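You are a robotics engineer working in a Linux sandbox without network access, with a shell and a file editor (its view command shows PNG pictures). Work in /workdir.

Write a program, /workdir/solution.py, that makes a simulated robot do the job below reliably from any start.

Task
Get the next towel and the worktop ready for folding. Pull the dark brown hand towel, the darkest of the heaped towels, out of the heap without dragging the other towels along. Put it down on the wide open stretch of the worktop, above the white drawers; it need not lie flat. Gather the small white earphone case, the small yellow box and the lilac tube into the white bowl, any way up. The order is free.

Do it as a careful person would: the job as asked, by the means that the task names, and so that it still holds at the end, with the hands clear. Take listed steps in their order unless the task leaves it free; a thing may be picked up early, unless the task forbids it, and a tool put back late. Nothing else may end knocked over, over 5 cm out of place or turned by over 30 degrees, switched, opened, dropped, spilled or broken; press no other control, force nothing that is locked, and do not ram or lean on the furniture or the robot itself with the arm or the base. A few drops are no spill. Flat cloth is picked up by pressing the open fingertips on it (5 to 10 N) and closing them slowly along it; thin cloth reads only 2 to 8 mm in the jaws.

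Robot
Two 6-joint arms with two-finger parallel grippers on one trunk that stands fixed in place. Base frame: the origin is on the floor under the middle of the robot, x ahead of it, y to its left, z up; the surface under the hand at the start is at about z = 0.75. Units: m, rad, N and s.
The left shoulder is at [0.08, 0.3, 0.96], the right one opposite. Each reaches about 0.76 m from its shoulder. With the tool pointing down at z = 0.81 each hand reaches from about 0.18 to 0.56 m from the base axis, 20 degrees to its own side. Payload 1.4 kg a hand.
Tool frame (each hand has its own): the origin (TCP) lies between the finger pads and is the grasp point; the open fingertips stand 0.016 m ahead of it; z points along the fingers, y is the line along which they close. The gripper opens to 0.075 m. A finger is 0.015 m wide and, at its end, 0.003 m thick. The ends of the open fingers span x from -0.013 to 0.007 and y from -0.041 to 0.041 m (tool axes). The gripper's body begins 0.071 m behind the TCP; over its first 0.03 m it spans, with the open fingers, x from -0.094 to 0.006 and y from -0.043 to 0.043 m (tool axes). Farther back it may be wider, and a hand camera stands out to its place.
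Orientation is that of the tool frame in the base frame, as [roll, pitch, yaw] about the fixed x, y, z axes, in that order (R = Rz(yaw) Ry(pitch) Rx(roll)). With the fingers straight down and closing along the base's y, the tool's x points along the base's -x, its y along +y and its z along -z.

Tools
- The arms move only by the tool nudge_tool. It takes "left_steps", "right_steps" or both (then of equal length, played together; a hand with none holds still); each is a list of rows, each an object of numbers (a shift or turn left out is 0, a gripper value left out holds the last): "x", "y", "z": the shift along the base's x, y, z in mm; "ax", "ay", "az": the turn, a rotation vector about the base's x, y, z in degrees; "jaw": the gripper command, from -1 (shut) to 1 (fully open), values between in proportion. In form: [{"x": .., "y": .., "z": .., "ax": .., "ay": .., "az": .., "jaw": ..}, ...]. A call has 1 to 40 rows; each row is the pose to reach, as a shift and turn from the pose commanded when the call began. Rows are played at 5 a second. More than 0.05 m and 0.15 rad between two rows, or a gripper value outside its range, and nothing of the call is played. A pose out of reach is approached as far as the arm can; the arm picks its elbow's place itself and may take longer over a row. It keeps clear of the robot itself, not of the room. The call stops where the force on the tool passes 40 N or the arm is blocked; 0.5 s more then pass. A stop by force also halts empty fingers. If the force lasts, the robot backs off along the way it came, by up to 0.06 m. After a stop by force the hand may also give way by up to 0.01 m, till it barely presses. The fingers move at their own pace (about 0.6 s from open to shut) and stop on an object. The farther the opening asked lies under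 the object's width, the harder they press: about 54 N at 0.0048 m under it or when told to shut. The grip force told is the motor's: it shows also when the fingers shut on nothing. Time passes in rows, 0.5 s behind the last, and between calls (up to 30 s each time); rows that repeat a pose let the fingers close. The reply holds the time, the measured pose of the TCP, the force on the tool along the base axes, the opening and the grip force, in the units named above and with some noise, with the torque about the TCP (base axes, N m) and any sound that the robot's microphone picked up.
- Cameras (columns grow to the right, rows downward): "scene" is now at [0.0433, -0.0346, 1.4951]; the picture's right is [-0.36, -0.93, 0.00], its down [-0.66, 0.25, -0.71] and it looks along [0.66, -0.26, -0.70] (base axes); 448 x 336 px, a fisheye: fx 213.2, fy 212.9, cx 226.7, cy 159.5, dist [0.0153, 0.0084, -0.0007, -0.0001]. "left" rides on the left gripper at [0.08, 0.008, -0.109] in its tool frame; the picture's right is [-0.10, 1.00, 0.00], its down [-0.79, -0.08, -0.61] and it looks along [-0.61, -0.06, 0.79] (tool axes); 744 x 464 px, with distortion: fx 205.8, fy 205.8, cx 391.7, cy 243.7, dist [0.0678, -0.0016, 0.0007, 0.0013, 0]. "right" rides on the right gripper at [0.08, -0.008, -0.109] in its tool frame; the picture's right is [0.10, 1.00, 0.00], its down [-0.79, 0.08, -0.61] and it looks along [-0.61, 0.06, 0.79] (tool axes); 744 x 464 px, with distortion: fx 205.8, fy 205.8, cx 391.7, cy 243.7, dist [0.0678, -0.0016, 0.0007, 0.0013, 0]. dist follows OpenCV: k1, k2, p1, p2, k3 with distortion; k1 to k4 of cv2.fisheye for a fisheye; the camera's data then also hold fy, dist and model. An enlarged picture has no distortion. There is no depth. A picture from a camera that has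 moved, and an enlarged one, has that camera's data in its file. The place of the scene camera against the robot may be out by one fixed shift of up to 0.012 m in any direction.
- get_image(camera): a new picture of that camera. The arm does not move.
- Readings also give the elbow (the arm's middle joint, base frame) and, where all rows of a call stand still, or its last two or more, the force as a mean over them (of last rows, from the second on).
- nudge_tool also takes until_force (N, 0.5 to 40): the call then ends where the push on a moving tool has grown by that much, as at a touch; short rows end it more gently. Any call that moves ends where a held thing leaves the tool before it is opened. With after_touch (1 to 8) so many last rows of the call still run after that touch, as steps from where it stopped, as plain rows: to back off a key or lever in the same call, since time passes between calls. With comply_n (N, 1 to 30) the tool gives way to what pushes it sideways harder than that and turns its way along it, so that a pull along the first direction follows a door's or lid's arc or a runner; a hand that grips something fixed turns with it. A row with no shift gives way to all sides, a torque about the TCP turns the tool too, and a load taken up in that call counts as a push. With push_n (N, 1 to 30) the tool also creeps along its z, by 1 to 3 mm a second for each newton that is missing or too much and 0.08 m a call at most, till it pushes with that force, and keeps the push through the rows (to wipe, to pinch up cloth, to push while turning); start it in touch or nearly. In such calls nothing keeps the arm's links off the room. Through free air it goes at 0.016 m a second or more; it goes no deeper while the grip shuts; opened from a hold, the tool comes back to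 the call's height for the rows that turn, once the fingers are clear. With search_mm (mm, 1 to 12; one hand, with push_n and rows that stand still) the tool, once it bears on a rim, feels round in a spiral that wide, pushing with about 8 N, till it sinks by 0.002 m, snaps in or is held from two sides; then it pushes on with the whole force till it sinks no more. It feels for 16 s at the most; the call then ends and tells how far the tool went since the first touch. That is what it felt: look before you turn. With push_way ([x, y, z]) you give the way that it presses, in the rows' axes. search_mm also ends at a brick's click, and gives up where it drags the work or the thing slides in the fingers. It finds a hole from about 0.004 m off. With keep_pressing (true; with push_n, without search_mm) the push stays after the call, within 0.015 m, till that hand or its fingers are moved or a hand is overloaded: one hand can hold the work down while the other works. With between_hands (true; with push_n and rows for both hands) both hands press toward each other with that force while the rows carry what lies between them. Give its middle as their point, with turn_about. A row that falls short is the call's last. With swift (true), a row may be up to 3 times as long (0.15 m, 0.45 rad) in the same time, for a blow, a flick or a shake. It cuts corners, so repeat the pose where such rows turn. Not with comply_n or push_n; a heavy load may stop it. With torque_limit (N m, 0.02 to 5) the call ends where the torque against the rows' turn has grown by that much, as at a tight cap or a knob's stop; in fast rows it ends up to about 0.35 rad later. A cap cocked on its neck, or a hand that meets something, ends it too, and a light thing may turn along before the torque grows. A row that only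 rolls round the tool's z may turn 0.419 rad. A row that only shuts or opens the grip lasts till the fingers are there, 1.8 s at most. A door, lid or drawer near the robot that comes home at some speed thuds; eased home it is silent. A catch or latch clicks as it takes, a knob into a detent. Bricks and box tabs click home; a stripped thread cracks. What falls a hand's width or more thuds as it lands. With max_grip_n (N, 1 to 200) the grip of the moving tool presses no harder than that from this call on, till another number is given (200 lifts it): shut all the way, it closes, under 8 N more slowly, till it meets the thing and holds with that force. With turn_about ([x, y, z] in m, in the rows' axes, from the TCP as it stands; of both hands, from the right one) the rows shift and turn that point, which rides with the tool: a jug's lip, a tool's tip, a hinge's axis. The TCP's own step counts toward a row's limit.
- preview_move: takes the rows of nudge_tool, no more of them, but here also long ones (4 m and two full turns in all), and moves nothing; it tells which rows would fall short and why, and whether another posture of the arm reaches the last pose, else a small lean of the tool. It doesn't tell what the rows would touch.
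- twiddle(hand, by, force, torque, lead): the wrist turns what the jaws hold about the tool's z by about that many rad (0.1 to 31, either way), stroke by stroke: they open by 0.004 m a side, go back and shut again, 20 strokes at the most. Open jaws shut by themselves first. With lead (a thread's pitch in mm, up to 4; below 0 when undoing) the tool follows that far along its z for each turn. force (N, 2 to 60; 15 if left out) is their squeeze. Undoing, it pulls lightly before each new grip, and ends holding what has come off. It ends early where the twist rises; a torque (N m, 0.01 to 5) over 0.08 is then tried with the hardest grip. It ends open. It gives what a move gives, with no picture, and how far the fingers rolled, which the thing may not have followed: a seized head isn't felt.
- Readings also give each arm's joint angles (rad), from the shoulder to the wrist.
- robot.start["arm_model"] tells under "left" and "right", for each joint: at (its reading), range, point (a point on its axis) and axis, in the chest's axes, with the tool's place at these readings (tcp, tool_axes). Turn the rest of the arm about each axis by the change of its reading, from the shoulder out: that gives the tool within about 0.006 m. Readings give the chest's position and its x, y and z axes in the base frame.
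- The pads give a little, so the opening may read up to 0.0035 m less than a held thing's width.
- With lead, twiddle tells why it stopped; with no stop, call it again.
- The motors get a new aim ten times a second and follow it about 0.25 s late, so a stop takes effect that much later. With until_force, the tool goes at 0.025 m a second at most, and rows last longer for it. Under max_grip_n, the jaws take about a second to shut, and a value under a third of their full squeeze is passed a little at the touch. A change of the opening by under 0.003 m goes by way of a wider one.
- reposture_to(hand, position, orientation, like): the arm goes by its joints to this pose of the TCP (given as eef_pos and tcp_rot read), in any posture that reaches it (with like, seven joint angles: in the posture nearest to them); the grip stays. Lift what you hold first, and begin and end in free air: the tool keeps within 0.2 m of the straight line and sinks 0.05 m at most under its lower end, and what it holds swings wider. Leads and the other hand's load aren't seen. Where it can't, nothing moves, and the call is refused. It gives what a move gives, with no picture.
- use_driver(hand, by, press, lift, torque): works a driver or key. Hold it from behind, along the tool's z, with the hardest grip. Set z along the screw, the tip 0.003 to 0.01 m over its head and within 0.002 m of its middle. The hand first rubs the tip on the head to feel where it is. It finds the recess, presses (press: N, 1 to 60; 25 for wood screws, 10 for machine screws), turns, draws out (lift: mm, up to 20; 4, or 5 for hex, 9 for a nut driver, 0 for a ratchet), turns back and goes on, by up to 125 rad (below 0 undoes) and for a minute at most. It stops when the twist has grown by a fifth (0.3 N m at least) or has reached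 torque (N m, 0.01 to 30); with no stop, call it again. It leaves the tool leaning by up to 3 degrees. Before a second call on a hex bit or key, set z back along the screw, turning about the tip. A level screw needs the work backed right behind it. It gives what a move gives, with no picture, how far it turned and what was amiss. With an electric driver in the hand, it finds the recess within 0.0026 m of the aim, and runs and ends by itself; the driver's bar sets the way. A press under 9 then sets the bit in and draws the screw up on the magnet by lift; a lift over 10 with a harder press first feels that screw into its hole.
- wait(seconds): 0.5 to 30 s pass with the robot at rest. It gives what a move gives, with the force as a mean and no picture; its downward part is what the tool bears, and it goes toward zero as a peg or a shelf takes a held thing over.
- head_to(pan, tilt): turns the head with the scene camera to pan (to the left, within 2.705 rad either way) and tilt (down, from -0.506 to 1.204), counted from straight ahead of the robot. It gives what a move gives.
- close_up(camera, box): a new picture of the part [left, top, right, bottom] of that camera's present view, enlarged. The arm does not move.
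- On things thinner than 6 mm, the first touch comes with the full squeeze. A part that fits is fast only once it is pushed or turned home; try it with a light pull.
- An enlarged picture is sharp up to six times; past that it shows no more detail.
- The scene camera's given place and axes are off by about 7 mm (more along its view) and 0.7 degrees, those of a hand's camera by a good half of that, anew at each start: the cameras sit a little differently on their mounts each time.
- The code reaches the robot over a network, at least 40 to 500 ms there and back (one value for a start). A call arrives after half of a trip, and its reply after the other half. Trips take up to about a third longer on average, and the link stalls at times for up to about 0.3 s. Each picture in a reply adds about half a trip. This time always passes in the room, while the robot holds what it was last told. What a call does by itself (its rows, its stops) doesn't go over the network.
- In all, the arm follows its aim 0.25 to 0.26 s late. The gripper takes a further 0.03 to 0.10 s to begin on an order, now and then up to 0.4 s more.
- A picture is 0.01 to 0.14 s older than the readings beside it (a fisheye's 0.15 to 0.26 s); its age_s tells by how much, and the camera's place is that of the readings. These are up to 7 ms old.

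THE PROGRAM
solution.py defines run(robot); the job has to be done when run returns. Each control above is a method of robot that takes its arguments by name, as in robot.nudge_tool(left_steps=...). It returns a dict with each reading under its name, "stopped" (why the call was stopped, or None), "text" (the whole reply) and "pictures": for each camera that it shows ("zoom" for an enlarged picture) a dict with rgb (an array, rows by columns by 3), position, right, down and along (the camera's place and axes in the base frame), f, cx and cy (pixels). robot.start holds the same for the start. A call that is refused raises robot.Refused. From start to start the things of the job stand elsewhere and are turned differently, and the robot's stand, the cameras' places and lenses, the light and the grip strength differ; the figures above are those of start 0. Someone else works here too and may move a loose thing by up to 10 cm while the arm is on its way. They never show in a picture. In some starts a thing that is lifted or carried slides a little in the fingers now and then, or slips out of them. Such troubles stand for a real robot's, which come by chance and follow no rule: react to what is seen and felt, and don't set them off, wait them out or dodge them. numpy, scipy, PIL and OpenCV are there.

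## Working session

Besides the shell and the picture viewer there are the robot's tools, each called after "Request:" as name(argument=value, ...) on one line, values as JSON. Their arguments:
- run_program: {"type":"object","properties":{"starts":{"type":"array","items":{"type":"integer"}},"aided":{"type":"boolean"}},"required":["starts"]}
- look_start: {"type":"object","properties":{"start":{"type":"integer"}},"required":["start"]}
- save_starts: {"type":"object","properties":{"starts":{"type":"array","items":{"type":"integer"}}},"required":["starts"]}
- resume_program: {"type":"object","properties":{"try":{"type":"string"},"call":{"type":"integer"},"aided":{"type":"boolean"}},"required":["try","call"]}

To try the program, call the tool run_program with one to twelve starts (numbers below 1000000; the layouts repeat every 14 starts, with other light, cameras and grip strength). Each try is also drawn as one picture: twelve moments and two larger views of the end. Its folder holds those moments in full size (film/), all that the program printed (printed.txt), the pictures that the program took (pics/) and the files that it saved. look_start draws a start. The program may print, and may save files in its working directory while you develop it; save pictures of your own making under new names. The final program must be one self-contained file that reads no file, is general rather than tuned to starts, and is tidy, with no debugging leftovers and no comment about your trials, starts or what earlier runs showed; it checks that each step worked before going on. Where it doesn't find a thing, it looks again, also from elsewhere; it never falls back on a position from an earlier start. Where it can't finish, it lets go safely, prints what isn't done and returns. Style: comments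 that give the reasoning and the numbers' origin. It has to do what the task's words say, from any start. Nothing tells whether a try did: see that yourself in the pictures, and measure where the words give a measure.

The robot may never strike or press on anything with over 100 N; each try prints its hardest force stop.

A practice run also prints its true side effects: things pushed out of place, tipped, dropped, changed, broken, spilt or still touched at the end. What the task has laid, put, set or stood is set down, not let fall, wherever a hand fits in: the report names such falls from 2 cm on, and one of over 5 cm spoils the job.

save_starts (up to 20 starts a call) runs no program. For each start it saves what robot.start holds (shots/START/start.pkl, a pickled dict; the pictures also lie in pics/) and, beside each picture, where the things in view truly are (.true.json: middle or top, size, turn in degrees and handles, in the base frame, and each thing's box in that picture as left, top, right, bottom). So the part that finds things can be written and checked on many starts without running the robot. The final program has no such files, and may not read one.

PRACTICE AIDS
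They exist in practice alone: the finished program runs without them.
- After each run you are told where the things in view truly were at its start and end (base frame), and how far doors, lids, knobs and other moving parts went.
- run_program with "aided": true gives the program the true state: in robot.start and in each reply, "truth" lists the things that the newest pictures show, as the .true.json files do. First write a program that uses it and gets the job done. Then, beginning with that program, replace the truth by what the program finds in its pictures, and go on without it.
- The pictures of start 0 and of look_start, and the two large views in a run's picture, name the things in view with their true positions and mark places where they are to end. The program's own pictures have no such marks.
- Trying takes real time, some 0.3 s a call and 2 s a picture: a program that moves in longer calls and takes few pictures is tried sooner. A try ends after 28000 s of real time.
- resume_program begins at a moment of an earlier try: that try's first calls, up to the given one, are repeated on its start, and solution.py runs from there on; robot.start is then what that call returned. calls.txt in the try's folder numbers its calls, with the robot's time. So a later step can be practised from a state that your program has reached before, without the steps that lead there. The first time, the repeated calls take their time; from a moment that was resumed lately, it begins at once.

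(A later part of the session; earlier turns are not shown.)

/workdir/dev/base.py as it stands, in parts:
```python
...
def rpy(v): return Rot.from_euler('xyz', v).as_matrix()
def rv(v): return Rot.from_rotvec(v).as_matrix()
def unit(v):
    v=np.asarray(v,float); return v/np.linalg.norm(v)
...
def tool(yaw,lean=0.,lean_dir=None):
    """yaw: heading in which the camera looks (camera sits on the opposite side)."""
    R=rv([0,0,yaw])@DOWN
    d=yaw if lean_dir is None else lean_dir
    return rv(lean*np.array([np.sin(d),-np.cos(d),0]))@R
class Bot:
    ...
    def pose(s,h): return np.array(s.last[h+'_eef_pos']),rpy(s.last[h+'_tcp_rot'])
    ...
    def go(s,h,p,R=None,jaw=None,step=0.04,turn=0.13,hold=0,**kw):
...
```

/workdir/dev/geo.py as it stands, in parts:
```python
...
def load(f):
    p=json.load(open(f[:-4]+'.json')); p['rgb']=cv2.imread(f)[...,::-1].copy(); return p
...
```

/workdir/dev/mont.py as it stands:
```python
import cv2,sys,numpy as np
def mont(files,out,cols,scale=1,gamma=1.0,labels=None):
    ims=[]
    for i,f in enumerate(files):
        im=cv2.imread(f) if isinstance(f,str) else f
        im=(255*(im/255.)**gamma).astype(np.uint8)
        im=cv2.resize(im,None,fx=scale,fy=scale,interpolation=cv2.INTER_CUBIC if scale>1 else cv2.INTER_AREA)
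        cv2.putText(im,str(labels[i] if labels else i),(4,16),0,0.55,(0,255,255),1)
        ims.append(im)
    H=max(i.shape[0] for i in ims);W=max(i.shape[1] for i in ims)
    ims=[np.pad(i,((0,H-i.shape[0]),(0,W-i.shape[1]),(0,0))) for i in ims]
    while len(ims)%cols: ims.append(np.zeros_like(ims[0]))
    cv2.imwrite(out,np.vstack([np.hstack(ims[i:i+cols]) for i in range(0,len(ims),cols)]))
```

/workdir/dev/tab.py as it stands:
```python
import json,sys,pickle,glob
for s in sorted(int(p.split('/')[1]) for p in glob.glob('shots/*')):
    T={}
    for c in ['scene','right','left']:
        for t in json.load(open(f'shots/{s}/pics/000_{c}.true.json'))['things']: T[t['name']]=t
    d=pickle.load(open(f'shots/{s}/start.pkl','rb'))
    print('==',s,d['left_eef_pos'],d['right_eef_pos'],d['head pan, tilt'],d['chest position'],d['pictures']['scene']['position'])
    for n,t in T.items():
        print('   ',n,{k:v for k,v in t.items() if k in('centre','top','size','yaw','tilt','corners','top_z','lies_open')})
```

View /workdir/view/a.png

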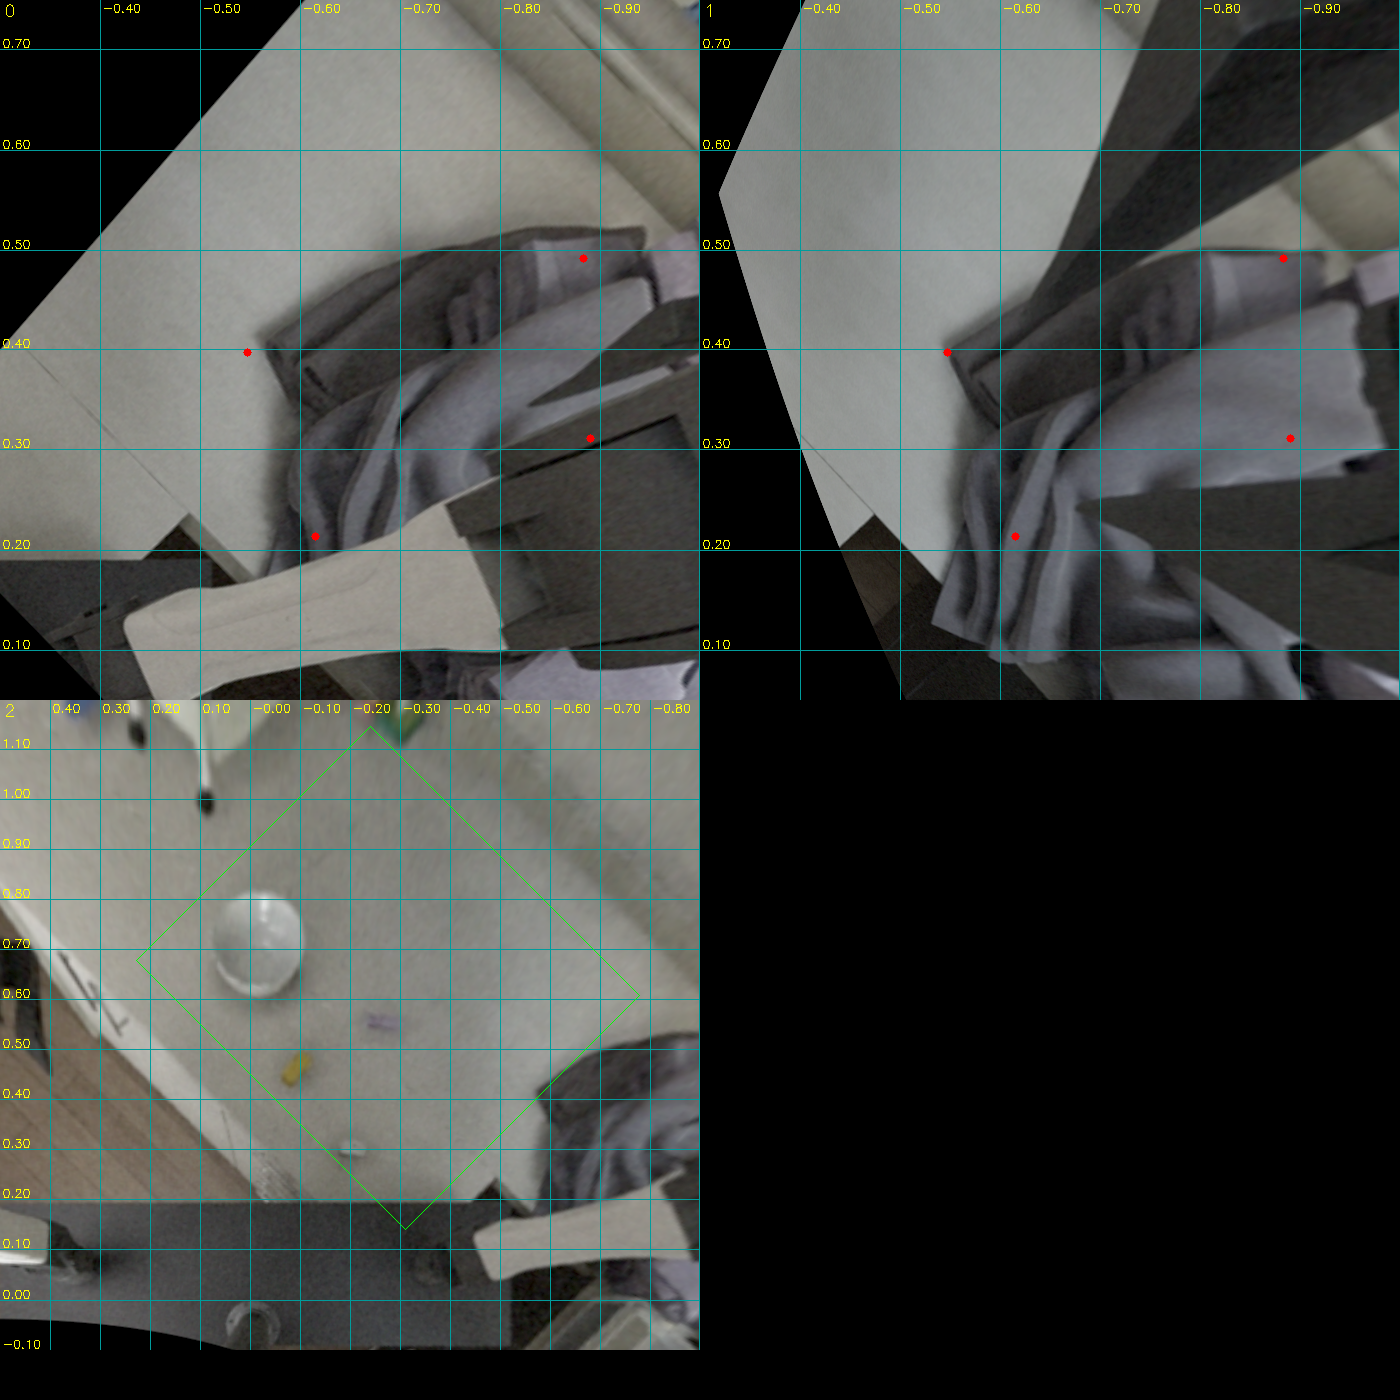

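Request:
save_starts(starts=[14,15,16,17,18,19,20,21,22,23,24,25,26,27,28,32])

```text
shots/14: start.pkl, pics/000_scene.true.json, pics/000_right.true.json, pics/000_left.true.json
shots/15: start.pkl, pics/000_scene.true.json, pics/000_right.true.json, pics/000_left.true.json
shots/16: start.pkl, pics/000_scene.true.json, pics/000_right.true.json, pics/000_left.true.json
shots/17: start.pkl, pics/000_scene.true.json, pics/000_right.true.json, pics/000_left.true.json
shots/18: start.pkl, pics/000_scene.true.json, pics/000_right.true.json, pics/000_left.true.json
shots/19: start.pkl, pics/000_scene.true.json, pics/000_right.true.json, pics/000_left.true.json
shots/20: start.pkl, pics/000_scene.true.json, pics/000_right.true.json, pics/000_left.true.json
shots/21: start.pkl, pics/000_scene.true.json, pics/000_right.true.json, pics/000_left.true.json
shots/22: start.pkl, pics/000_scene.true.json, pics/000_right.true.json, pics/000_left.true.json
shots/23: start.pkl, pics/000_scene.true.json, pics/000_right.true.json, pics/000_left.true.json
shots/24: start.pkl, pics/000_scene.true.json, pics/000_right.true.json, pics/000_left.true.json
shots/25: start.pkl, pics/000_scene.true.json, pics/000_right.true.json, pics/000_left.true.json
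shots/26: start.pkl, pics/000_scene.true.json, pics/000_right.true.json, pics/000_left.true.json
shots/27: start.pkl, pics/000_scene.true.json, pics/000_right.true.json, pics/000_left.true.json
shots/28: start.pkl, pics/000_scene.true.json, pics/000_right.true.json, pics/000_left.true.json
shots/32: start.pkl, pics/000_scene.true.json, pics/000_right.true.json, pics/000_left.true.json
```

```bash
cd /workdir; python3 dev/tab.py | grep -A7 -E "^== (14|15|18|28|32) " | cut -c1-150 | grep -v drawer; python3 -c "
import sys;sys.path.insert(0,'dev')
from base import *
for s in (0,4,12):
  d=pickle.load(open(f'shots/{s}/start.pkl','rb'))
  for h in ('left','right'):
    m=d['arm_model'][h]; P=np.array(m['point']+[m['tcp']]); A=np.array(m['axis']); T=np.array(m['tool_axes']).T
    q0=np.array([0,0,0,np.pi/2,0,np.pi/2,0])
    for j in range(7):
        if not A[j].any(): continue
        R=rv(unit(A[j])*(q0[j]-m['at'][j])); P[j+1:]=(P[j+1:]-P[j])@R.T+P[j]; A[j+1:]=A[j+1:]@R.T; T=R@T
    print(s,h,P.round(4).tolist()); 
    if s==0: print(A.round(3).tolist(),T.round(3).tolist())
"
```

```text
== 14 [0.3059, 0.2983, 1.0097] [0.3078, -0.306, 1.0098] [-0.735, 0.92] [-0.0001, -0.0, 0.9599] [ 0.0182 -0.0582  1.4826]
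    dark brown hand towel {'centre': [0.38, -0.735, 0.763], 'corners': [[0.492, -0.883, 0.779], [0.398, -0.547, 0.766], [0.214, -0.615, 0.754], [0.312
    folding top {'top': [0.644, -0.276, 0.75], 'size': [0.76, 0.66], 'yaw': -135.0}
    white earphone case {'centre': [0.285, -0.19, 0.763], 'size': [0.052, 0.031, 0.027], 'yaw': -94.0, 'tilt': 0}
    white bowl {'centre': [0.643, -0.007, 0.781], 'size': [0.17, 0.166, 0.061], 'yaw': -120.0, 'tilt': 0}
    yellow plaster box {'centre': [0.438, -0.081, 0.763], 'size': [0.028, 0.06, 0.026], 'yaw': 50.0, 'tilt': 0}
    lilac hand cream tube {'centre': [0.531, -0.249, 0.758], 'size': [0.021, 0.075, 0.016], 'yaw': 174.0, 'tilt': 0}
--
== 15 [0.3065, 0.3005, 1.0097] [0.3021, -0.2882, 1.0097] [-0.239, 1.14] [0.0001, -0.0001, 0.96] [ 0.0208 -0.0163  1.4654]
    dark brown hand towel {'centre': [0.38, -0.735, 0.763], 'corners': [[0.492, -0.883, 0.779], [0.398, -0.547, 0.766], [0.214, -0.615, 0.754], [0.312
    folding top {'top': [0.644, -0.276, 0.75], 'size': [0.76, 0.66], 'yaw': -135.0}
    white earphone case {'centre': [0.38, -0.197, 0.763], 'size': [0.052, 0.031, 0.027], 'yaw': 174.0, 'tilt': 0}
    white bowl {'centre': [0.556, 0.002, 0.781], 'size': [0.17, 0.166, 0.061], 'yaw': -138.0, 'tilt': 0}
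    yellow plaster box {'centre': [0.444, -0.16, 0.763], 'size': [0.028, 0.06, 0.026], 'yaw': 71.0, 'tilt': 0}
    lilac hand cream tube {'centre': [0.329, -0.117, 0.758], 'size': [0.021, 0.075, 0.016], 'yaw': 102.0, 'tilt': 0}
--
== 18 [0.2897, 0.1671, 1.0096] [0.2611, -0.0751, 1.0102] [0.466, 0.93] [-0.0001, -0.0001, 0.9599] [0.0307 0.0386 1.4816]
    dark brown hand towel {'centre': [0.738, -0.401, 0.763], 'corners': [[0.922, -0.427, 0.779], [0.618, -0.256, 0.766], [0.536, -0.434, 0.754], [0.79
    folding top {'top': [0.6, 0.11, 0.75], 'size': [0.76, 0.66], 'yaw': -90.0}
    white earphone case {'centre': [0.369, 0.077, 0.763], 'size': [0.052, 0.031, 0.027], 'yaw': -94.0, 'tilt': 0}
    white bowl {'centre': [0.34, 0.253, 0.781], 'size': [0.17, 0.166, 0.061], 'yaw': -16.0, 'tilt': 0}
    yellow plaster box {'centre': [0.293, 0.108, 0.763], 'size': [0.028, 0.06, 0.026], 'yaw': 79.0, 'tilt': 0}
    lilac hand cream tube {'centre': [0.466, 0.031, 0.758], 'size': [0.021, 0.075, 0.016], 'yaw': 61.0, 'tilt': 0}
== 19 [0.3049, 0.3007, 1.0089] [0.3276, -0.3126, 1.0101] [-0.709, 0.682] [0.0002, 0.0001, 0.9599] [ 0.0309 -0.0659  1.505 ]
--
== 28 [0.3062, 0.2999, 1.0307] [0.3009, -0.254, 1.0305] [-0.764, 1.072] [0.0, 0.0, 0.96] [ 0.0079 -0.0516  1.4702]
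    dark brown hand towel {'centre': [0.38, -0.735, 0.763], 'corners': [[0.492, -0.883, 0.779], [0.397, -0.547, 0.766], [0.214, -0.615, 0.754], [0.311
    folding top {'top': [0.643, -0.276, 0.75], 'size': [0.76, 0.66], 'yaw': -135.0}
    white earphone case {'centre': [0.285, -0.19, 0.763], 'size': [0.052, 0.031, 0.027], 'yaw': -94.0, 'tilt': 0}
    white bowl {'centre': [0.643, -0.007, 0.781], 'size': [0.17, 0.166, 0.061], 'yaw': -120.0, 'tilt': 0}
    yellow plaster box {'centre': [0.438, -0.081, 0.763], 'size': [0.028, 0.06, 0.026], 'yaw': 50.0, 'tilt': 0}
    lilac hand cream tube {'centre': [0.531, -0.249, 0.758], 'size': [0.021, 0.075, 0.016], 'yaw': 174.0, 'tilt': 0}
== 32 [0.2794, 0.1852, 1.0091] [0.2564, -0.0937, 1.0098] [0.428, 1.049] [0.0002, 0.0002, 0.96] [0.0237 0.0317 1.472 ]
    dark brown hand towel {'centre': [0.738, -0.401, 0.763], 'corners': [[0.922, -0.427, 0.779], [0.618, -0.256, 0.766], [0.536, -0.434, 0.754], [0.79
    folding top {'top': [0.6, 0.11, 0.75], 'size': [0.76, 0.66], 'yaw': -90.0}
    white earphone case {'centre': [0.369, 0.077, 0.763], 'size': [0.052, 0.031, 0.027], 'yaw': -94.0, 'tilt': 0}
    white bowl {'centre': [0.34, 0.253, 0.781], 'size': [0.17, 0.166, 0.061], 'yaw': -16.0, 'tilt': 0}
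    yellow plaster box {'centre': [0.293, 0.108, 0.763], 'size': [0.028, 0.06, 0.026], 'yaw': 79.0, 'tilt': 0}
    lilac hand cream tube {'centre': [0.466, 0.031, 0.758], 'size': [0.021, 0.075, 0.016], 'yaw': 61.0, 'tilt': 0}
0 left [[0.06, 0.3, -0.0409], [0.08, 0.3, 0.0], [0.08, 0.3, 0.0], [0.08, 0.3, 0.264], [0.325, 0.3, 0.324], [0.399, 0.2999, 0.3635], [0.4343, 0.2999, 0.324], [0.5654, 0.3, 0.28]]
[[0.0, 0.0, -1.0], [0.0, 1.0, 0.0], [0.0, 0.0, 0.0], [0.0, 1.0, -0.0], [0.0, 1.0, -0.0], [0.0, -0.0, 1.0], [-1.0, 0.0, 0.0]] [[-0.0, 0.0, 1.0], [-0.0, 1.0, -0.0], [-1.0, -0.0, -0.0]]
0 right [[0.06, -0.3, -0.0409], [0.08, -0.3, -0.0], [0.08, -0.3, -0.0], [0.08, -0.2999, 0.264], [0.325, -0.2999, 0.3239], [0.399, -0.3, 0.3635], [0.4343, -0.3, 0.3239], [0.5652, -0.3, 0.2799]]
[[0.0, 0.0, 1.0], [-0.0, 1.0, 0.0], [0.0, 0.0, 0.0], [-0.0, 1.0, -0.0], [-0.0, 1.0, -0.0], [-0.0, -0.0, -1.0], [1.0, 0.0, -0.0]] [[-0.0, -0.0, 1.0], [0.0, 1.0, 0.0], [-1.0, 0.0, -0.0]]
4 left [[0.06, 0.3, -0.0409], [0.08, 0.3, 0.0], [0.08, 0.3, 0.0], [0.08, 0.3, 0.264], [0.325, 0.3, 0.324], [0.3989, 0.3, 0.3635], [0.4343, 0.3, 0.324], [0.5653, 0.3, 0.2799]]
4 right [[0.06, -0.3, -0.0409], [0.08, -0.2999, 0.0], [0.08, -0.2999, 0.0], [0.08, -0.3, 0.264], [0.325, -0.3, 0.3239], [0.3989, -0.3, 0.3634], [0.4342, -0.3, 0.324], [0.5653, -0.3, 0.28]]
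12 left [[0.06, 0.3, -0.0409], [0.0799, 0.3, 0.0], [0.0799, 0.3, 0.0], [0.0799, 0.3, 0.264], [0.325, 0.3, 0.324], [0.3989, 0.3, 0.3635], [0.4343, 0.3, 0.324], [0.5653, 0.3, 0.28]]
12 right [[0.06, -0.3, -0.0409], [0.08, -0.3, -0.0], [0.08, -0.3, -0.0], [0.08, -0.3, 0.264], [0.325, -0.3, 0.324], [0.399, -0.3, 0.3636], [0.4343, -0.3, 0.324], [0.5653, -0.3, 0.28]]
```

```bash
cd /workdir; cat >> dev/base.py <<'E'
# ---- kinematics
AXIS={'left':np.array([0.06,0.3,0.96]),'right':np.array([0.06,-0.3,0.96])}
T0=np.array([[0,0,1.],[0,1,0],[-1,0,0]])
LO=np.array([-2.58,-1.535,0.035,-1.535,-1.535,-2.059]);HI=np.array([2.58,2.059,3.054,1.535,1.535,2.059])
def Rx(a): c,s=np.cos(a),np.sin(a); return np.array([[1,0,0],[0,c,-s],[0,s,c]])
def Ry(a): c,s=np.cos(a),np.sin(a); return np.array([[c,0,s],[0,1,0],[-s,0,c]])
def Rz(a): c,s=np.cos(a),np.sin(a); return np.array([[c,-s,0],[s,c,0],[0,0,1]])
L2=np.hypot(.245,.06);A2=np.arctan2(.06,.245)
def fk(h,q):
    A=Rz(q[0]); B=A@Ry(q[1]); C=B@Ry(q[2]-np.pi/2); D=C@Ry(q[3]); R=D@Rz(q[4])@Rx(q[5])@T0
    return AXIS[h]+A@[.02,0,0]+B@[0,0,.264]+C@[.245,0,.06]+D@[.074,0,0]+R@[.044,0,.1663],R
def ik(h,p,R,margin=0.05):
    W=p-R@[.044,0,.1663]-AXIS[h]; a=np.arctan2(W[1],W[0]); M=Rz(-a)@R
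    b=np.arcsin(np.clip(M[1,2],-1,1)); t=np.arctan2(-M[2,2],M[0,2])
    X=(Ry(t)@Rz(b)).T@M@T0.T; roll=np.arctan2(X[2,1],X[1,1])
    r=np.hypot(W[0],W[1])-.02-.074*np.cos(t); z=W[2]+.074*np.sin(t); d=np.hypot(r,z)
    c=(d*d-.264**2-L2**2)/(2*.264*L2)
    if abs(c)>0.97: return None
    e=np.arccos(c); q1=np.arctan2(r,z)-np.arctan2(L2*np.sin(e),.264+L2*c); q2=e+A2
    q=np.array([a,q1,q2,t-(q1+q2-np.pi/2),b,roll])
    return q if np.all(q>LO+margin)&np.all(q<HI-margin) else None
def joints(h,rep):
    j=rep[h+'_joint angles']; s=1 if h=='right' else -1
    return np.array([s*j[0],j[1],j[3],j[4],-s*(j[5]-np.pi/2),s*j[6]])
def thing(rep,n):
    for t in rep.get('truth',[]):
        if n in t['name']: return t
def towels(rep):
    for t in rep.get('truth',[]):
        if 'towel' in t['name']: print('     ',t['name'],t['centre'],t['own_corners'] if 'brown' in t['name'] else '')
E
python3 -c "
import sys;sys.path.insert(0,'dev')
from base import *
L=pickle.load(open('runs/002_start0/log.pkl','rb'))
for d in [pickle.load(open(f'shots/{s}/start.pkl','rb')) for s in (0,4,12)]+[L[0][1],L[3][1]]:
  for h in ('left','right'):
    if h+'_eef_pos' not in d: print(d.keys());continue
    q=joints(h,d);p,R=fk(h,q);print(h,p-d[h+'_eef_pos'],Rot.from_matrix(R@rpy(d[h+'_tcp_rot']).T).magnitude(),ik(h,p,R,0)-q)
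"
cat > dev/exp2.py <<'E'
def run(robot):
    b=Bot(robot)
    def snap():
        r=robot.close_up(camera='scene',box=[130,60,330,260]); towels(r)
    robot.head_to(pan=-0.8,tilt=0.9)
    g=np.array([0.392,-0.595,0.76]); R=tool(np.radians(-62),np.radians(15))
    b.go('right',g+[0,0,0.15],R)
    towels(robot.get_image(camera='right'))
    b.go('right',g+[0,0,0.05],R)
    robot.get_image(camera='right')
    b.go('right',g+[0,0,0.0],R,step=0.005,until_force=6)
    robot.get_image(camera='right')
    rows=[dict(jaw=float(j)) for j in np.linspace(0.8,-1,10)]+[dict(jaw=-1)]*3
    b.last=robot.nudge_tool(right_steps=rows,push_n=6); print(b.last['text'])
    b.cmd['right']=b.pose('right')
    robot.get_image(camera='right')
    p=b.pose('right')[0]
    b.go('right',p+[0,0,0.03],R,step=0.01)
    snap()
    for k in range(1,5):
        d=np.array([0.03,0.09,0])*k
        b.go('right',p+[0,0,0.03]+d,tool(np.radians(-62+15*k),np.radians(15+3*k)),step=0.01)
        snap()
    robot.get_image(camera='right')
    b.go('right',p+[0,0,0.25]+d,step=0.02)
    snap()
E
cat dev/base.py dev/exp2.py > solution.py
```

```text
left [-0.     -0.0001 -0.    ] 0.0021297855688294995 [ 0.  0.  0. -0.  0.  0.]
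right [ 0.     -0.0001  0.0006] 0.001995294415658783 [ 0. -0.  0. -0.  0.  0.]
left [-0.0002  0.0001  0.    ] 0.0022553781186863647 [ 0.  0. -0.  0.  0.  0.]
right [-0.0002 -0.0001  0.0001] 0.001215337709271129 [ 0. -0. -0.  0. -0.  0.]
left [ 0.0002 -0.      0.0001] 0.0019211149016906811 [-0. -0.  0. -0. -0. -0.]
right [-0.0001 -0.0003  0.0001] 0.0010519837694985264 [-0. -0.  0. -0.  0. -0.]
dict_keys(['stopped', 'text', 'taken', 'truth', 'pictures'])
dict_keys(['stopped', 'text', 'taken', 'truth', 'pictures'])
dict_keys(['stopped', 'text', '2.37 times; it has an f, cx and cy of its own', 'truth', 'pictures'])
dict_keys(['stopped', 'text', '2.37 times; it has an f, cx and cy of its own', 'truth', 'pictures'])
```

Request:
run_program(starts=[0], aided=true)

```text
start 0: the program ran to its end; ended at 31 s after 22 calls; force stops 0; side effects: hand towel dark is still touched; picture: runs/004_start0/film.png
truly, at the start (base frame, m): dark brown hand towel middle [0.38, -0.735, 0.763], its own corners [[0.344, -0.887, 0.753], [0.214, -0.615, 0.754], [0.214, -0.685, 0.754], [0.312, -0.89, 0.759]], 27% lying open; folding top top [0.644, -0.276, 0.75], turned -135.0 degrees; white earphone case middle [0.285, -0.19, 0.763], turned -94.0 degrees; white bowl middle [0.643, -0.007, 0.781], turned -120.0 degrees; yellow plaster box middle [0.438, -0.081, 0.763], turned 50.0 degrees; lilac hand cream tube middle [0.531, -0.249, 0.758], turned 174.0 degrees; slate grey hand towel middle [0.242, -0.699, 0.816], its own corners [[0.383, -0.777, 0.837], [0.122, -0.541, 0.735], [0.052, -0.669, 0.819], [0.264, -0.922, 0.753]], 26% lying open; top white drawer unit drawer middle [0.424, -0.24, 0.639], slid to 0.0 (shut 0.0, open 0.475)
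truly, at the end (base frame, m): dark brown hand towel middle [0.482, -0.435, 0.836], its own corners [[0.413, -0.735, 0.754], [0.279, -0.45, 0.754], [0.511, -0.218, 0.834], [0.444, -0.5, 0.775]], 33% lying open; folding top top [0.644, -0.276, 0.75], turned -135.0 degrees; white earphone case middle [0.285, -0.19, 0.763], turned -94.0 degrees; white bowl middle [0.643, -0.007, 0.781], turned -120.0 degrees; yellow plaster box middle [0.438, -0.081, 0.763], turned 50.0 degrees; lilac hand cream tube middle [0.535, -0.248, 0.758], turned 179.0 degrees; top white drawer unit drawer middle [0.424, -0.24, 0.639], slid to 0.0 (shut 0.0, open 0.475)
truly, parts that move: top white drawer unit drawer slides from 0 (shut) to 475 (open) mm: 0 at the start, 0 to 0 on the way, 0 at the end; left arm of the silver glasses turns from 0 (shut) to 90 (open) degrees: 0.7 at the start, 0.7 to 0.8 on the way, 0.8 at the end; left arm of the rose gold glasses turns from 0 (shut) to 90 (open) degrees: 0.7 at the start, 0.7 to 0.7 on the way, 0.7 at the end; second white drawer unit drawer slides from 0 (shut) to 475 (open) mm: -0 at the start, -0 to -0 on the way, -0 at the end; third white drawer unit drawer slides from 0 (shut) to 475 (open) mm: 0 at the start, 0 to 0 on the way, 0 at the end
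1.745, -2.443]
chest position: [-0.0002, 0.0002, 0.96]
chest axes: [[1.0, 0.0, 0.0002], [0.0, 1.0, -0.0002], [-0.0002, 0.0002, 1.0]]
head pan, tilt: [-0.799, 0.902]
go right t=15.3 cmd [ 0.3915 -0.6059  0.8115] err mm [  0.    1.1 -21.9] deg [0.3 0.5 0. ] F [4.3, -4.9, -1.0] w 0.0078 g 50.9 stop None
      dark brown hand towel [0.385, -0.733, 0.763] [[0.344, -0.887, 0.753], [0.221, -0.614, 0.753], [0.232, -0.67, 0.758], [0.311, -0.89, 0.759]]
      slate grey hand towel [0.244, -0.699, 0.815] 
      dark mauve bath towel [0.212, -0.769, 0.792] 
      mauve grey bath towel [0.188, -0.851, 0.827] 
go right t=18.3 cmd [ 0.4215 -0.5159  0.8115] err mm [  0.4 -13.7 -21.1] deg [-1.4  0.  -2.2] F [2.0, -5.7, 0.4] w 0.0074 g 49.5 stop None
      dark brown hand towel [0.404, -0.693, 0.763] [[0.359, -0.866, 0.753], [0.244, -0.589, 0.753], [0.272, -0.621, 0.76], [0.33, -0.867, 0.76]]
      slate grey hand towel [0.25, -0.683, 0.813] 
      dark mauve bath towel [0.218, -0.757, 0.79] 
      mauve grey bath towel [0.195, -0.845, 0.822] 
go right t=21.2 cmd [ 0.4515 -0.4259  0.8115] err mm [ -0.9 -14.3 -21.8] deg [-1.2  0.7 -2.6] F [0.9, -4.8, -1.0] w 0.0071 g 48.1 stop None
      dark brown hand towel [0.43, -0.609, 0.763] [[0.388, -0.789, 0.753], [0.274, -0.501, 0.754], [0.301, -0.533, 0.759], [0.359, -0.794, 0.761]]
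      slate grey hand towel [0.252, -0.643, 0.808] 
      dark mauve bath towel [0.23, -0.719, 0.788] 
      mauve grey bath towel [0.212, -0.82, 0.81] 
go right t=24.2 cmd [ 0.4815 -0.3359  0.8115] err mm [ -4.7 -12.2 -21.4] deg [-0.9  1.7 -2.8] F [-4.2, -2.5, -0.5] w 0.007 g 47.2 stop None
      dark brown hand towel [0.451, -0.533, 0.764] [[0.412, -0.736, 0.754], [0.285, -0.448, 0.754], [0.327, -0.412, 0.759], [0.395, -0.722, 0.773]]
      slate grey hand towel [0.247, -0.623, 0.805] 
      dark mauve bath towel [0.234, -0.695, 0.786] 
go right t=27.1 cmd [ 0.5115 -0.2459  0.8115] err mm [ -1.9 -10.8 -20.4] deg [-0.3  1.2 -2.8] F [-5.7, -2.3, 0.6] w 0.0068 g 46.5 stop None
      dark brown hand towel [0.475, -0.472, 0.764] [[0.412, -0.735, 0.754], [0.284, -0.448, 0.754], [0.37, -0.316, 0.754], [0.433, -0.619, 0.759]]
      slate grey hand towel [0.248, -0.623, 0.804] 
go right t=30.7 cmd [ 0.5115 -0.2459  1.0315] err mm [  2.3  -3.7 -23.6] deg [ 0.5  1.1 -1.8] F [-10.3, -1.3, -6.6] w 0.0068 g 46.6 stop None
      dark brown hand towel [0.482, -0.435, 0.836] [[0.413, -0.735, 0.754], [0.279, -0.45, 0.754], [0.514, -0.218, 0.835], [0.444, -0.5, 0.776]]
```

```bash
cd /workdir; head -30 runs/004_start0/printed.txt | cut -c1-200; python3 -c "
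import sys,glob;sys.path.insert(0,'dev')
from mont import mont
d='runs/004_start0/pics/'
f=sorted(glob.glob(d+'*zoom.png'))
mont(f,'view/a.png',3,1,0.65)
mont(sorted(glob.glob(d+'*right.png'))[1:5],'view/b.png',2,0.9,0.65)
"
```

```text
go right t=3.9 cmd [ 0.392 -0.595  0.91 ] err mm [-1.6  2.6  2.4] deg [0.3 0.1 0.4] F [-6.3, 6.1, -2.0] w 0.075 g 0.1 stop None
      dark brown hand towel [0.38, -0.735, 0.763] [[0.344, -0.887, 0.753], [0.214, -0.615, 0.754], [0.214, -0.685, 0.754], [0.312, -0.89, 0.759]]
      slate grey hand towel [0.242, -0.699, 0.816] 
      dark mauve bath towel [0.212, -0.769, 0.792] 
      mauve grey bath towel [0.188, -0.851, 0.827] 
go right t=5.4 cmd [ 0.392 -0.595  0.81 ] err mm [ 2.4 -3.5  5.2] deg [-0.3 -0.5  0.3] F [-1.9, 2.4, 2.6] w 0.075 g 0.0 stop None
go right t=8.6 cmd [ 0.392 -0.595  0.76 ] err mm [ 2.5 -1.9 27.4] deg [-0.4 -0.5  0.3] F [-0.2, -0.8, 1.7] w 0.075 g 0.1 stop stopped in row 11 (right hand): the force on the tool changed by as much a
time_s: 13.6
left_eef_pos: [0.3058, 0.2981, 1.0097]
left_tcp_rot: [-3.136, 0.003, 3.133]
left_ft_force: [-0.6, -0.5, -0.4]
left_mean force: [0.19, -0.12, 0.18]
left_ft_torque: [0.01, -0.02, -0.03]
left_width: 0.075
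left_finger_force: 0.1
left_joint angles: [0.005, 0.07, 0.0, 1.635, 1.435, 1.566, -0.005]
left_elbow: [0.098, 0.3002, 1.223]
right_eef_pos: [0.3915, -0.6059, 0.7815]
right_tcp_rot: [-3.119, 0.277, 2.07]
right_ft_force: [-5.8, 4.2, 9.0]
right_mean force: [-5.15, 3.93, 6.82]
right_ft_torque: [-0.06, 0.05, 0.0]
right_width: 0.008
right_finger_force: 53.1
right_joint angles: [-0.735, 0.796, 0.0, 1.508, 0.583, 1.682, 0.326]
right_elbow: [0.215, -0.44, 1.1449]
right joints allow a turn about the tool's z of: [1.745, -2.443]
chest position: [-0.0002, 0.0002, 0.96]
chest axes: [[1.0, 0.0, 0.0002], [0.0, 1.0, -0.0002], [-0.0002, 0.0002, 1.0]]
head pan, tilt: [-0.799, 0.902]
```

View /workdir/view/a.png

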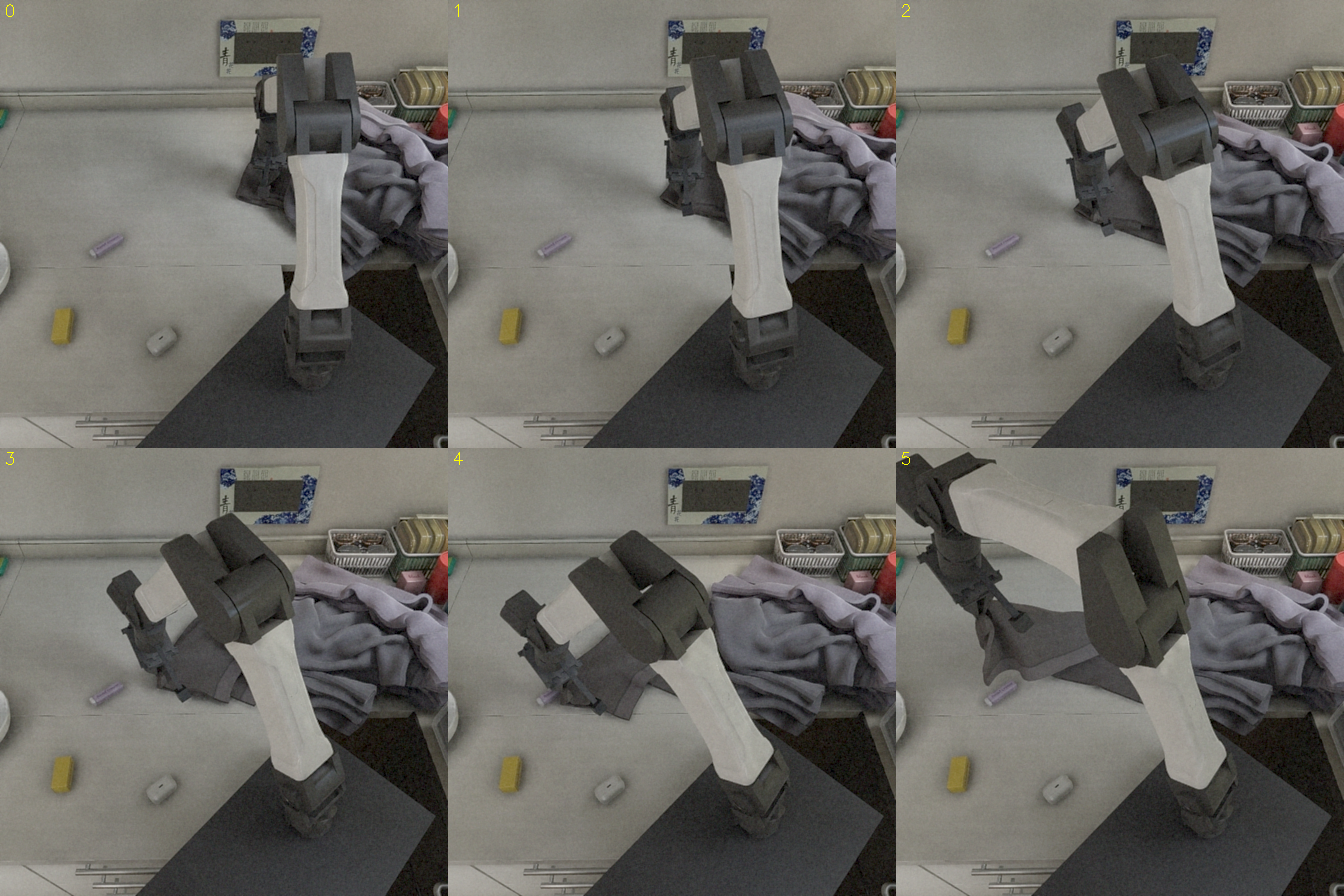

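View /workdir/view/b.png

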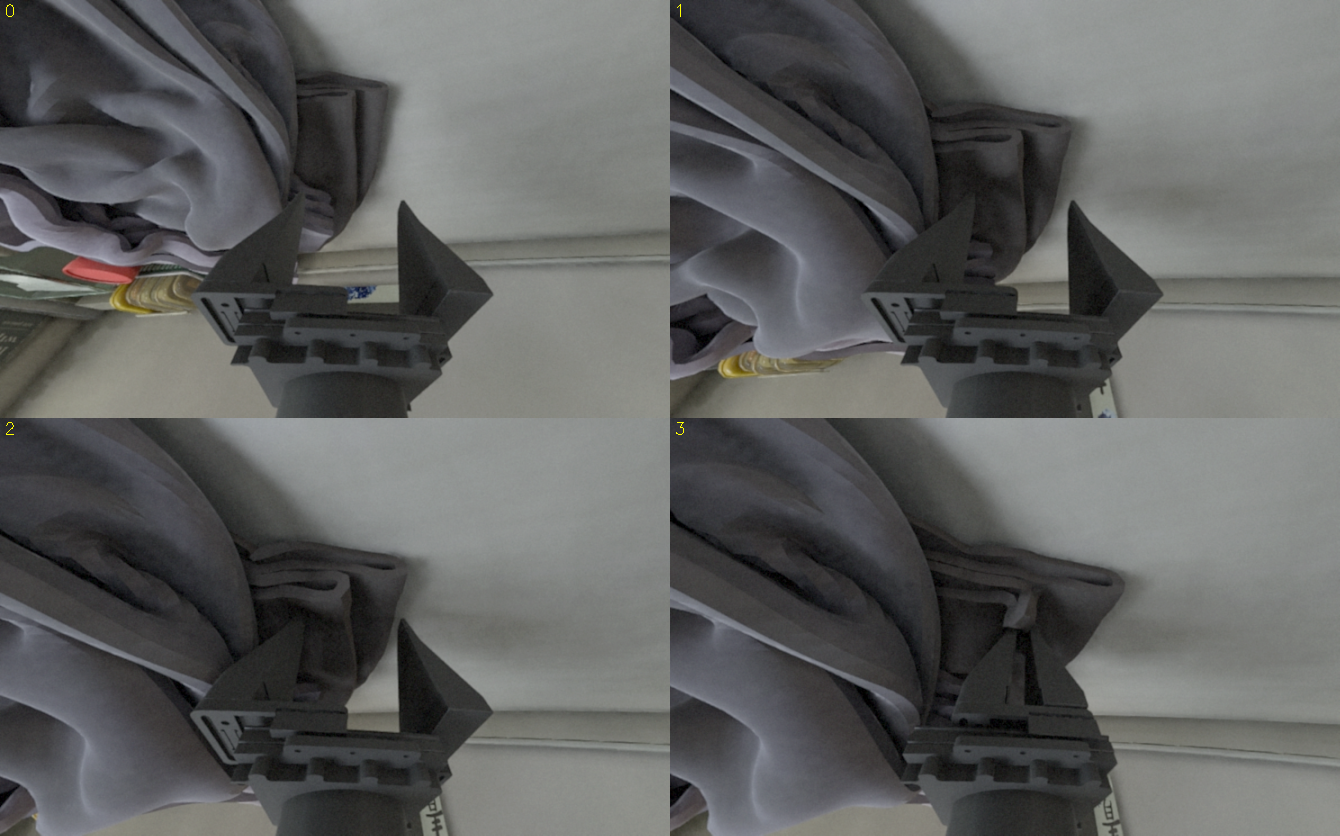

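```bash
cd /workdir; cat >> dev/base.py <<'E'
def feasible(h,p,yaw,lean0=0.):
    a=np.arctan2(*(p-AXIS[h])[1::-1])
    for l in np.arange(lean0,2.0,0.03):
        R=tool(yaw,l,a)
        if ik(h,p,R,0.1) is not None: return R,l
    return None,None
def path_rows(b,h,poses):
    p0,R0=b.cmd[h]
    return [dict(zip(('x','y','z','ax','ay','az'),map(float,np.r_[(p-p0)*1000,np.degrees(Rot.from_matrix(R@R0.T).as_rotvec())]))) for p,R in poses]
BOWLS=[(.643,-.007),(.556,.002),(.485,.067),(.508,.107),(.34,.253),(.494,.083),(.473,.094),(.53,.065),(.481,.03),(.511,.038),(.547,-.043),(.482,-.004),(.52,.151),(.506,.062)]
def layout(rep):
    c=thing(rep,'bowl')['centre']; return int(np.argmin(np.linalg.norm(np.array(BOWLS)-c[:2],axis=1)))
E
cat > dev/exp3.py <<'E'
STRAT={0:('upper',[(0,0,.5)],.025),
       1:('upper',[(.2,0,.1),(.2,.05,.5)],.025),
       3:('both',[(0,0,.5)],.025),
       8:('both',[(.22,0,.03),(.22,.05,.45)],.025),
       9:('upper',[(-.03,-.02,.15),(-.08,-.06,.55)],.025),
       12:('lower',[(.05,.02,.55)],.025)}
def run(robot):
    T=time.time()
    b=Bot(robot); L=layout(robot.start); grip,way,step=STRAT[L]; print('layout',L,STRAT[L])
    top=thing(robot.start,'folding top'); a0=np.radians(top['yaw']+135); M=Rz(a0)
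    W=lambda p: M@(np.array(p)-[.644,-.276,.75])+top['top']
    robot.head_to(pan=-0.9+a0,tilt=0.9)
    yaw=np.radians(-62)+a0; R=tool(yaw,np.radians(15)); jaw=1
    g=W([0.395,-0.605,0.775])
    if grip=='both': g=W([0.400,-0.600,0.77]); R=R@Rx(np.radians(13))
    if grip=='lower': g=W([0.420,-0.588,0.765]); R=R@Rx(np.radians(10)); jaw=0.
    print('finger heights',(R@[0,.037,0])[2],R[:,1])
    b.go('right',g+[0,0,0.15],R,jaw=jaw)
    r=robot.get_image(camera='right'); t0={t['name']:np.array(t['centre']) for t in r['truth'] if 'towel' in t['name']}
    print('real',time.time()-T)
    b.go('right',g+[0,0,0.03],R)
    print('real',time.time()-T)
    b.go('right',g+[0,0,-0.015],R,step=0.015)
    print('real',time.time()-T)
    b.last=robot.nudge_tool(right_steps=[dict(jaw=float(j)) for j in np.linspace(jaw-.3,-1,6)]+[dict(jaw=-1)])
    print('closed',b.last['time_s'],b.last['right_width'],b.last['right_eef_pos'],'real',time.time()-T)
    robot.get_image(camera='right')
    p,Rc=b.cmd['right']; pts=[p]+[g+M@np.array(w) for w in way]; P=[]
    for a,c in zip(pts,pts[1:]):
        n=int(np.ceil(np.linalg.norm(c-a)/step)); P+=[a+(c-a)*k/n for k in range(1,n+1)]
    Re,l=feasible('right',P[-1],yaw); 
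    rad=np.arctan2(*(P[0]-AXIS['right'])[1::-1])
    poses=[]; leans=[feasible('right',q,yaw,.26)[1] for q in P]
    for i in range(len(P)-2,-1,-1): leans[i]=max(leans[i],leans[i+1]-0.1)
    for i in range(1,len(P)): leans[i]=max(leans[i],leans[i-1])
    for q,l in zip(P,leans):
        Rt=tool(yaw,l,np.arctan2(*(q-AXIS['right'])[1::-1])); w=Rot.from_matrix(Rt@Rc.T).as_rotvec(); n=np.linalg.norm(w)
        Rc=rv(w*min(1,.14/max(n,1e-9)))@Rc; poses.append((q,Rc))
    for part in np.array_split(np.arange(len(poses)),3):
        ps=[poses[i] for i in part]
        b.last=robot.nudge_tool(right_steps=path_rows(b,'right',ps)); b.cmd['right']=ps[-1]
        print('t',b.last['time_s'],'cmd',ps[-1][0]-g,'is',b.pose('right')[0]-g,'w',b.last['right_width'],b.last['right_ft_force'],b.last['stopped'],'real',time.time()-T)
        r=robot.close_up(camera='scene',box=[110,40,350,280])
        for t in r['truth']:
            if t['name'] in t0: print('    ',t['name'],M.T@(t['centre']-t0[t['name']]),round(float(np.linalg.norm(t['centre']-t0[t['name']])),3))
    robot.get_image(camera='right')
E
cat dev/base.py dev/exp3.py > solution.py
cat > dev/fake.py <<'E'
import sys,json,pickle,numpy as np
sys.path.insert(0,'/workdir')
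import solution as S
from scipy.spatial.transform import Rotation as Rot
class Fake:
    """checks row limits and reach, no physics"""
    class Refused(Exception): pass
    def __init__(s,n):
        s.start=pickle.load(open(f'/workdir/shots/{n}/start.pkl','rb'))
        T={}
        for c in ['scene','right','left']:
            for t in json.load(open(f'/workdir/shots/{n}/pics/000_{c}.true.json'))['things']: T[t['name']]=t
        s.start['truth']=list(T.values()); s.st=dict(s.start)
    def nudge_tool(s,swift=False,**kw):
        for h in('left','right'):
            rows=kw.get(h+'_steps')
            if not rows: continue
            assert len(rows)<=40
            p0=np.array(s.st[h+'_eef_pos']);R0=S.rpy(s.st[h+'_tcp_rot']);pp,RR=p0,R0
            for r in rows:
                p=p0+np.array([r.get(k,0) for k in 'xyz'])/1000;R=S.rv(np.radians([r.get(k,0) for k in('ax','ay','az')]))@R0
                m=3 if swift else 1
                assert np.linalg.norm(p-pp)<=.05*m and Rot.from_matrix(R@RR.T).magnitude()<=.15*m,(p-pp,Rot.from_matrix(R@RR.T).magnitude())
                if S.ik(h,p,R,0) is None: print('UNREACHABLE',p)
                pp,RR=p,R
            s.st=dict(s.st); s.st[h+'_eef_pos']=p.tolist(); s.st[h+'_tcp_rot']=Rot.from_matrix(R).as_euler('xyz').tolist(); s.st['time_s']+=len(rows)*.2+.6
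        return s.st
    def __getattr__(s,n): return lambda **k: s.st
for n in sys.argv[1:]: S.run(Fake(int(n)))
E
python3 dev/fake.py 0 1 3 8 9 12 | grep -E "layout|UNRE|^t |finger|Err"
```

```text
layout 0 ('upper', [(0, 0, 0.5)], 0.025)
finger heights -3.5281119696036644e-19 [ 0.8829  0.4695 -0.    ]
t 9.0 cmd [0.     0.     0.1567] is [0.     0.     0.1567] w 0.075 [-0.3, -0.4, 0.8] None real 0.015905141830444336
t 11.0 cmd [0.     0.     0.3283] is [0.     0.     0.3283] w 0.075 [-0.3, -0.4, 0.8] None real 0.017180442810058594
t 13.0 cmd [0.  0.  0.5] is [0.  0.  0.5] w 0.075 [-0.3, -0.4, 0.8] None real 0.018294095993041992
layout 1 ('upper', [(0.2, 0, 0.1), (0.2, 0.05, 0.5)], 0.025)
finger heights -3.5281119696036644e-19 [ 0.8829  0.4695 -0.    ]
t 9.4 cmd [0.18   0.     0.0885] is [0.18   0.     0.0885] w 0.075 [-0.4, -0.6, 0.6] None real 0.02549004554748535
t 11.8 cmd [0.2    0.0235 0.2882] is [0.2    0.0235 0.2882] w 0.075 [-0.4, -0.6, 0.6] None real 0.026973485946655273
t 14.200000000000001 cmd [0.2  0.05 0.5 ] is [0.2  0.05 0.5 ] w 0.075 [-0.4, -0.6, 0.6] None real 0.02830052375793457
layout 3 ('both', [(0, 0, 0.5)], 0.025)
finger heights -0.008039583222542711 [ 0.8877  0.406  -0.2173]
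t 9.0 cmd [0.     0.     0.1567] is [0.     0.     0.1567] w 0.0751 [-0.2, -1.0, -0.5] None real 0.013134956359863281
t 11.0 cmd [0.     0.     0.3283] is [0.     0.     0.3283] w 0.0751 [-0.2, -1.0, -0.5] None real 0.014310836791992188
t 13.0 cmd [0.  0.  0.5] is [0.  0.  0.5] w 0.0751 [-0.2, -1.0, -0.5] None real 0.015448331832885742
layout 8 ('both', [(0.22, 0, 0.03), (0.22, 0.05, 0.45)], 0.025)
finger heights -0.008039583222542711 [ 0.8877  0.406  -0.2173]
t 9.4 cmd [0.22 0.   0.03] is [0.22 0.   0.03] w 0.0751 [-0.4, 0.7, -0.2] None real 0.01812911033630371
t 11.8 cmd [0.22   0.0265 0.2524] is [0.22   0.0265 0.2524] w 0.0751 [-0.4, 0.7, -0.2] None real 0.019571781158447266
t 14.0 cmd [0.22 0.05 0.45] is [0.22 0.05 0.45] w 0.0751 [-0.4, 0.7, -0.2] None real 0.02075791358947754
layout 9 ('upper', [(-0.03, -0.02, 0.15), (-0.08, -0.06, 0.55)], 0.025)
finger heights -3.5281119696036644e-19 [ 0.8829  0.4695 -0.    ]
t 9.2 cmd [-0.0329 -0.0224  0.1735] is [-0.0329 -0.0224  0.1735] w 0.0749 [-0.4, 0.6, 0.3] None real 0.016831398010253906
t 11.399999999999999 cmd [-0.0565 -0.0412  0.3618] is [-0.0565 -0.0412  0.3618] w 0.0749 [-0.4, 0.6, 0.3] None real 0.01812291145324707
t 13.599999999999998 cmd [-0.08 -0.06  0.55] is [-0.08 -0.06  0.55] w 0.0749 [-0.4, 0.6, 0.3] None real 0.019395828247070312
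layout 12 ('lower', [(0.05, 0.02, 0.55)], 0.025)
finger heights -0.0062060566013712615 [ 0.8906  0.4227 -0.1677]
t 9.4 cmd [0.0174 0.007  0.1815] is [0.0174 0.007  0.1815] w 0.075 [0.2, -0.1, 0.3] None real 0.016396760940551758
t 11.600000000000001 cmd [0.0348 0.0139 0.378 ] is [0.0348 0.0139 0.378 ] w 0.075 [0.2, -0.1, 0.3] None real 0.017693281173706055
t 13.600000000000001 cmd [0.05 0.02 0.55] is [0.05 0.02 0.55] w 0.075 [0.2, -0.1, 0.3] None real 0.01883244514465332
```

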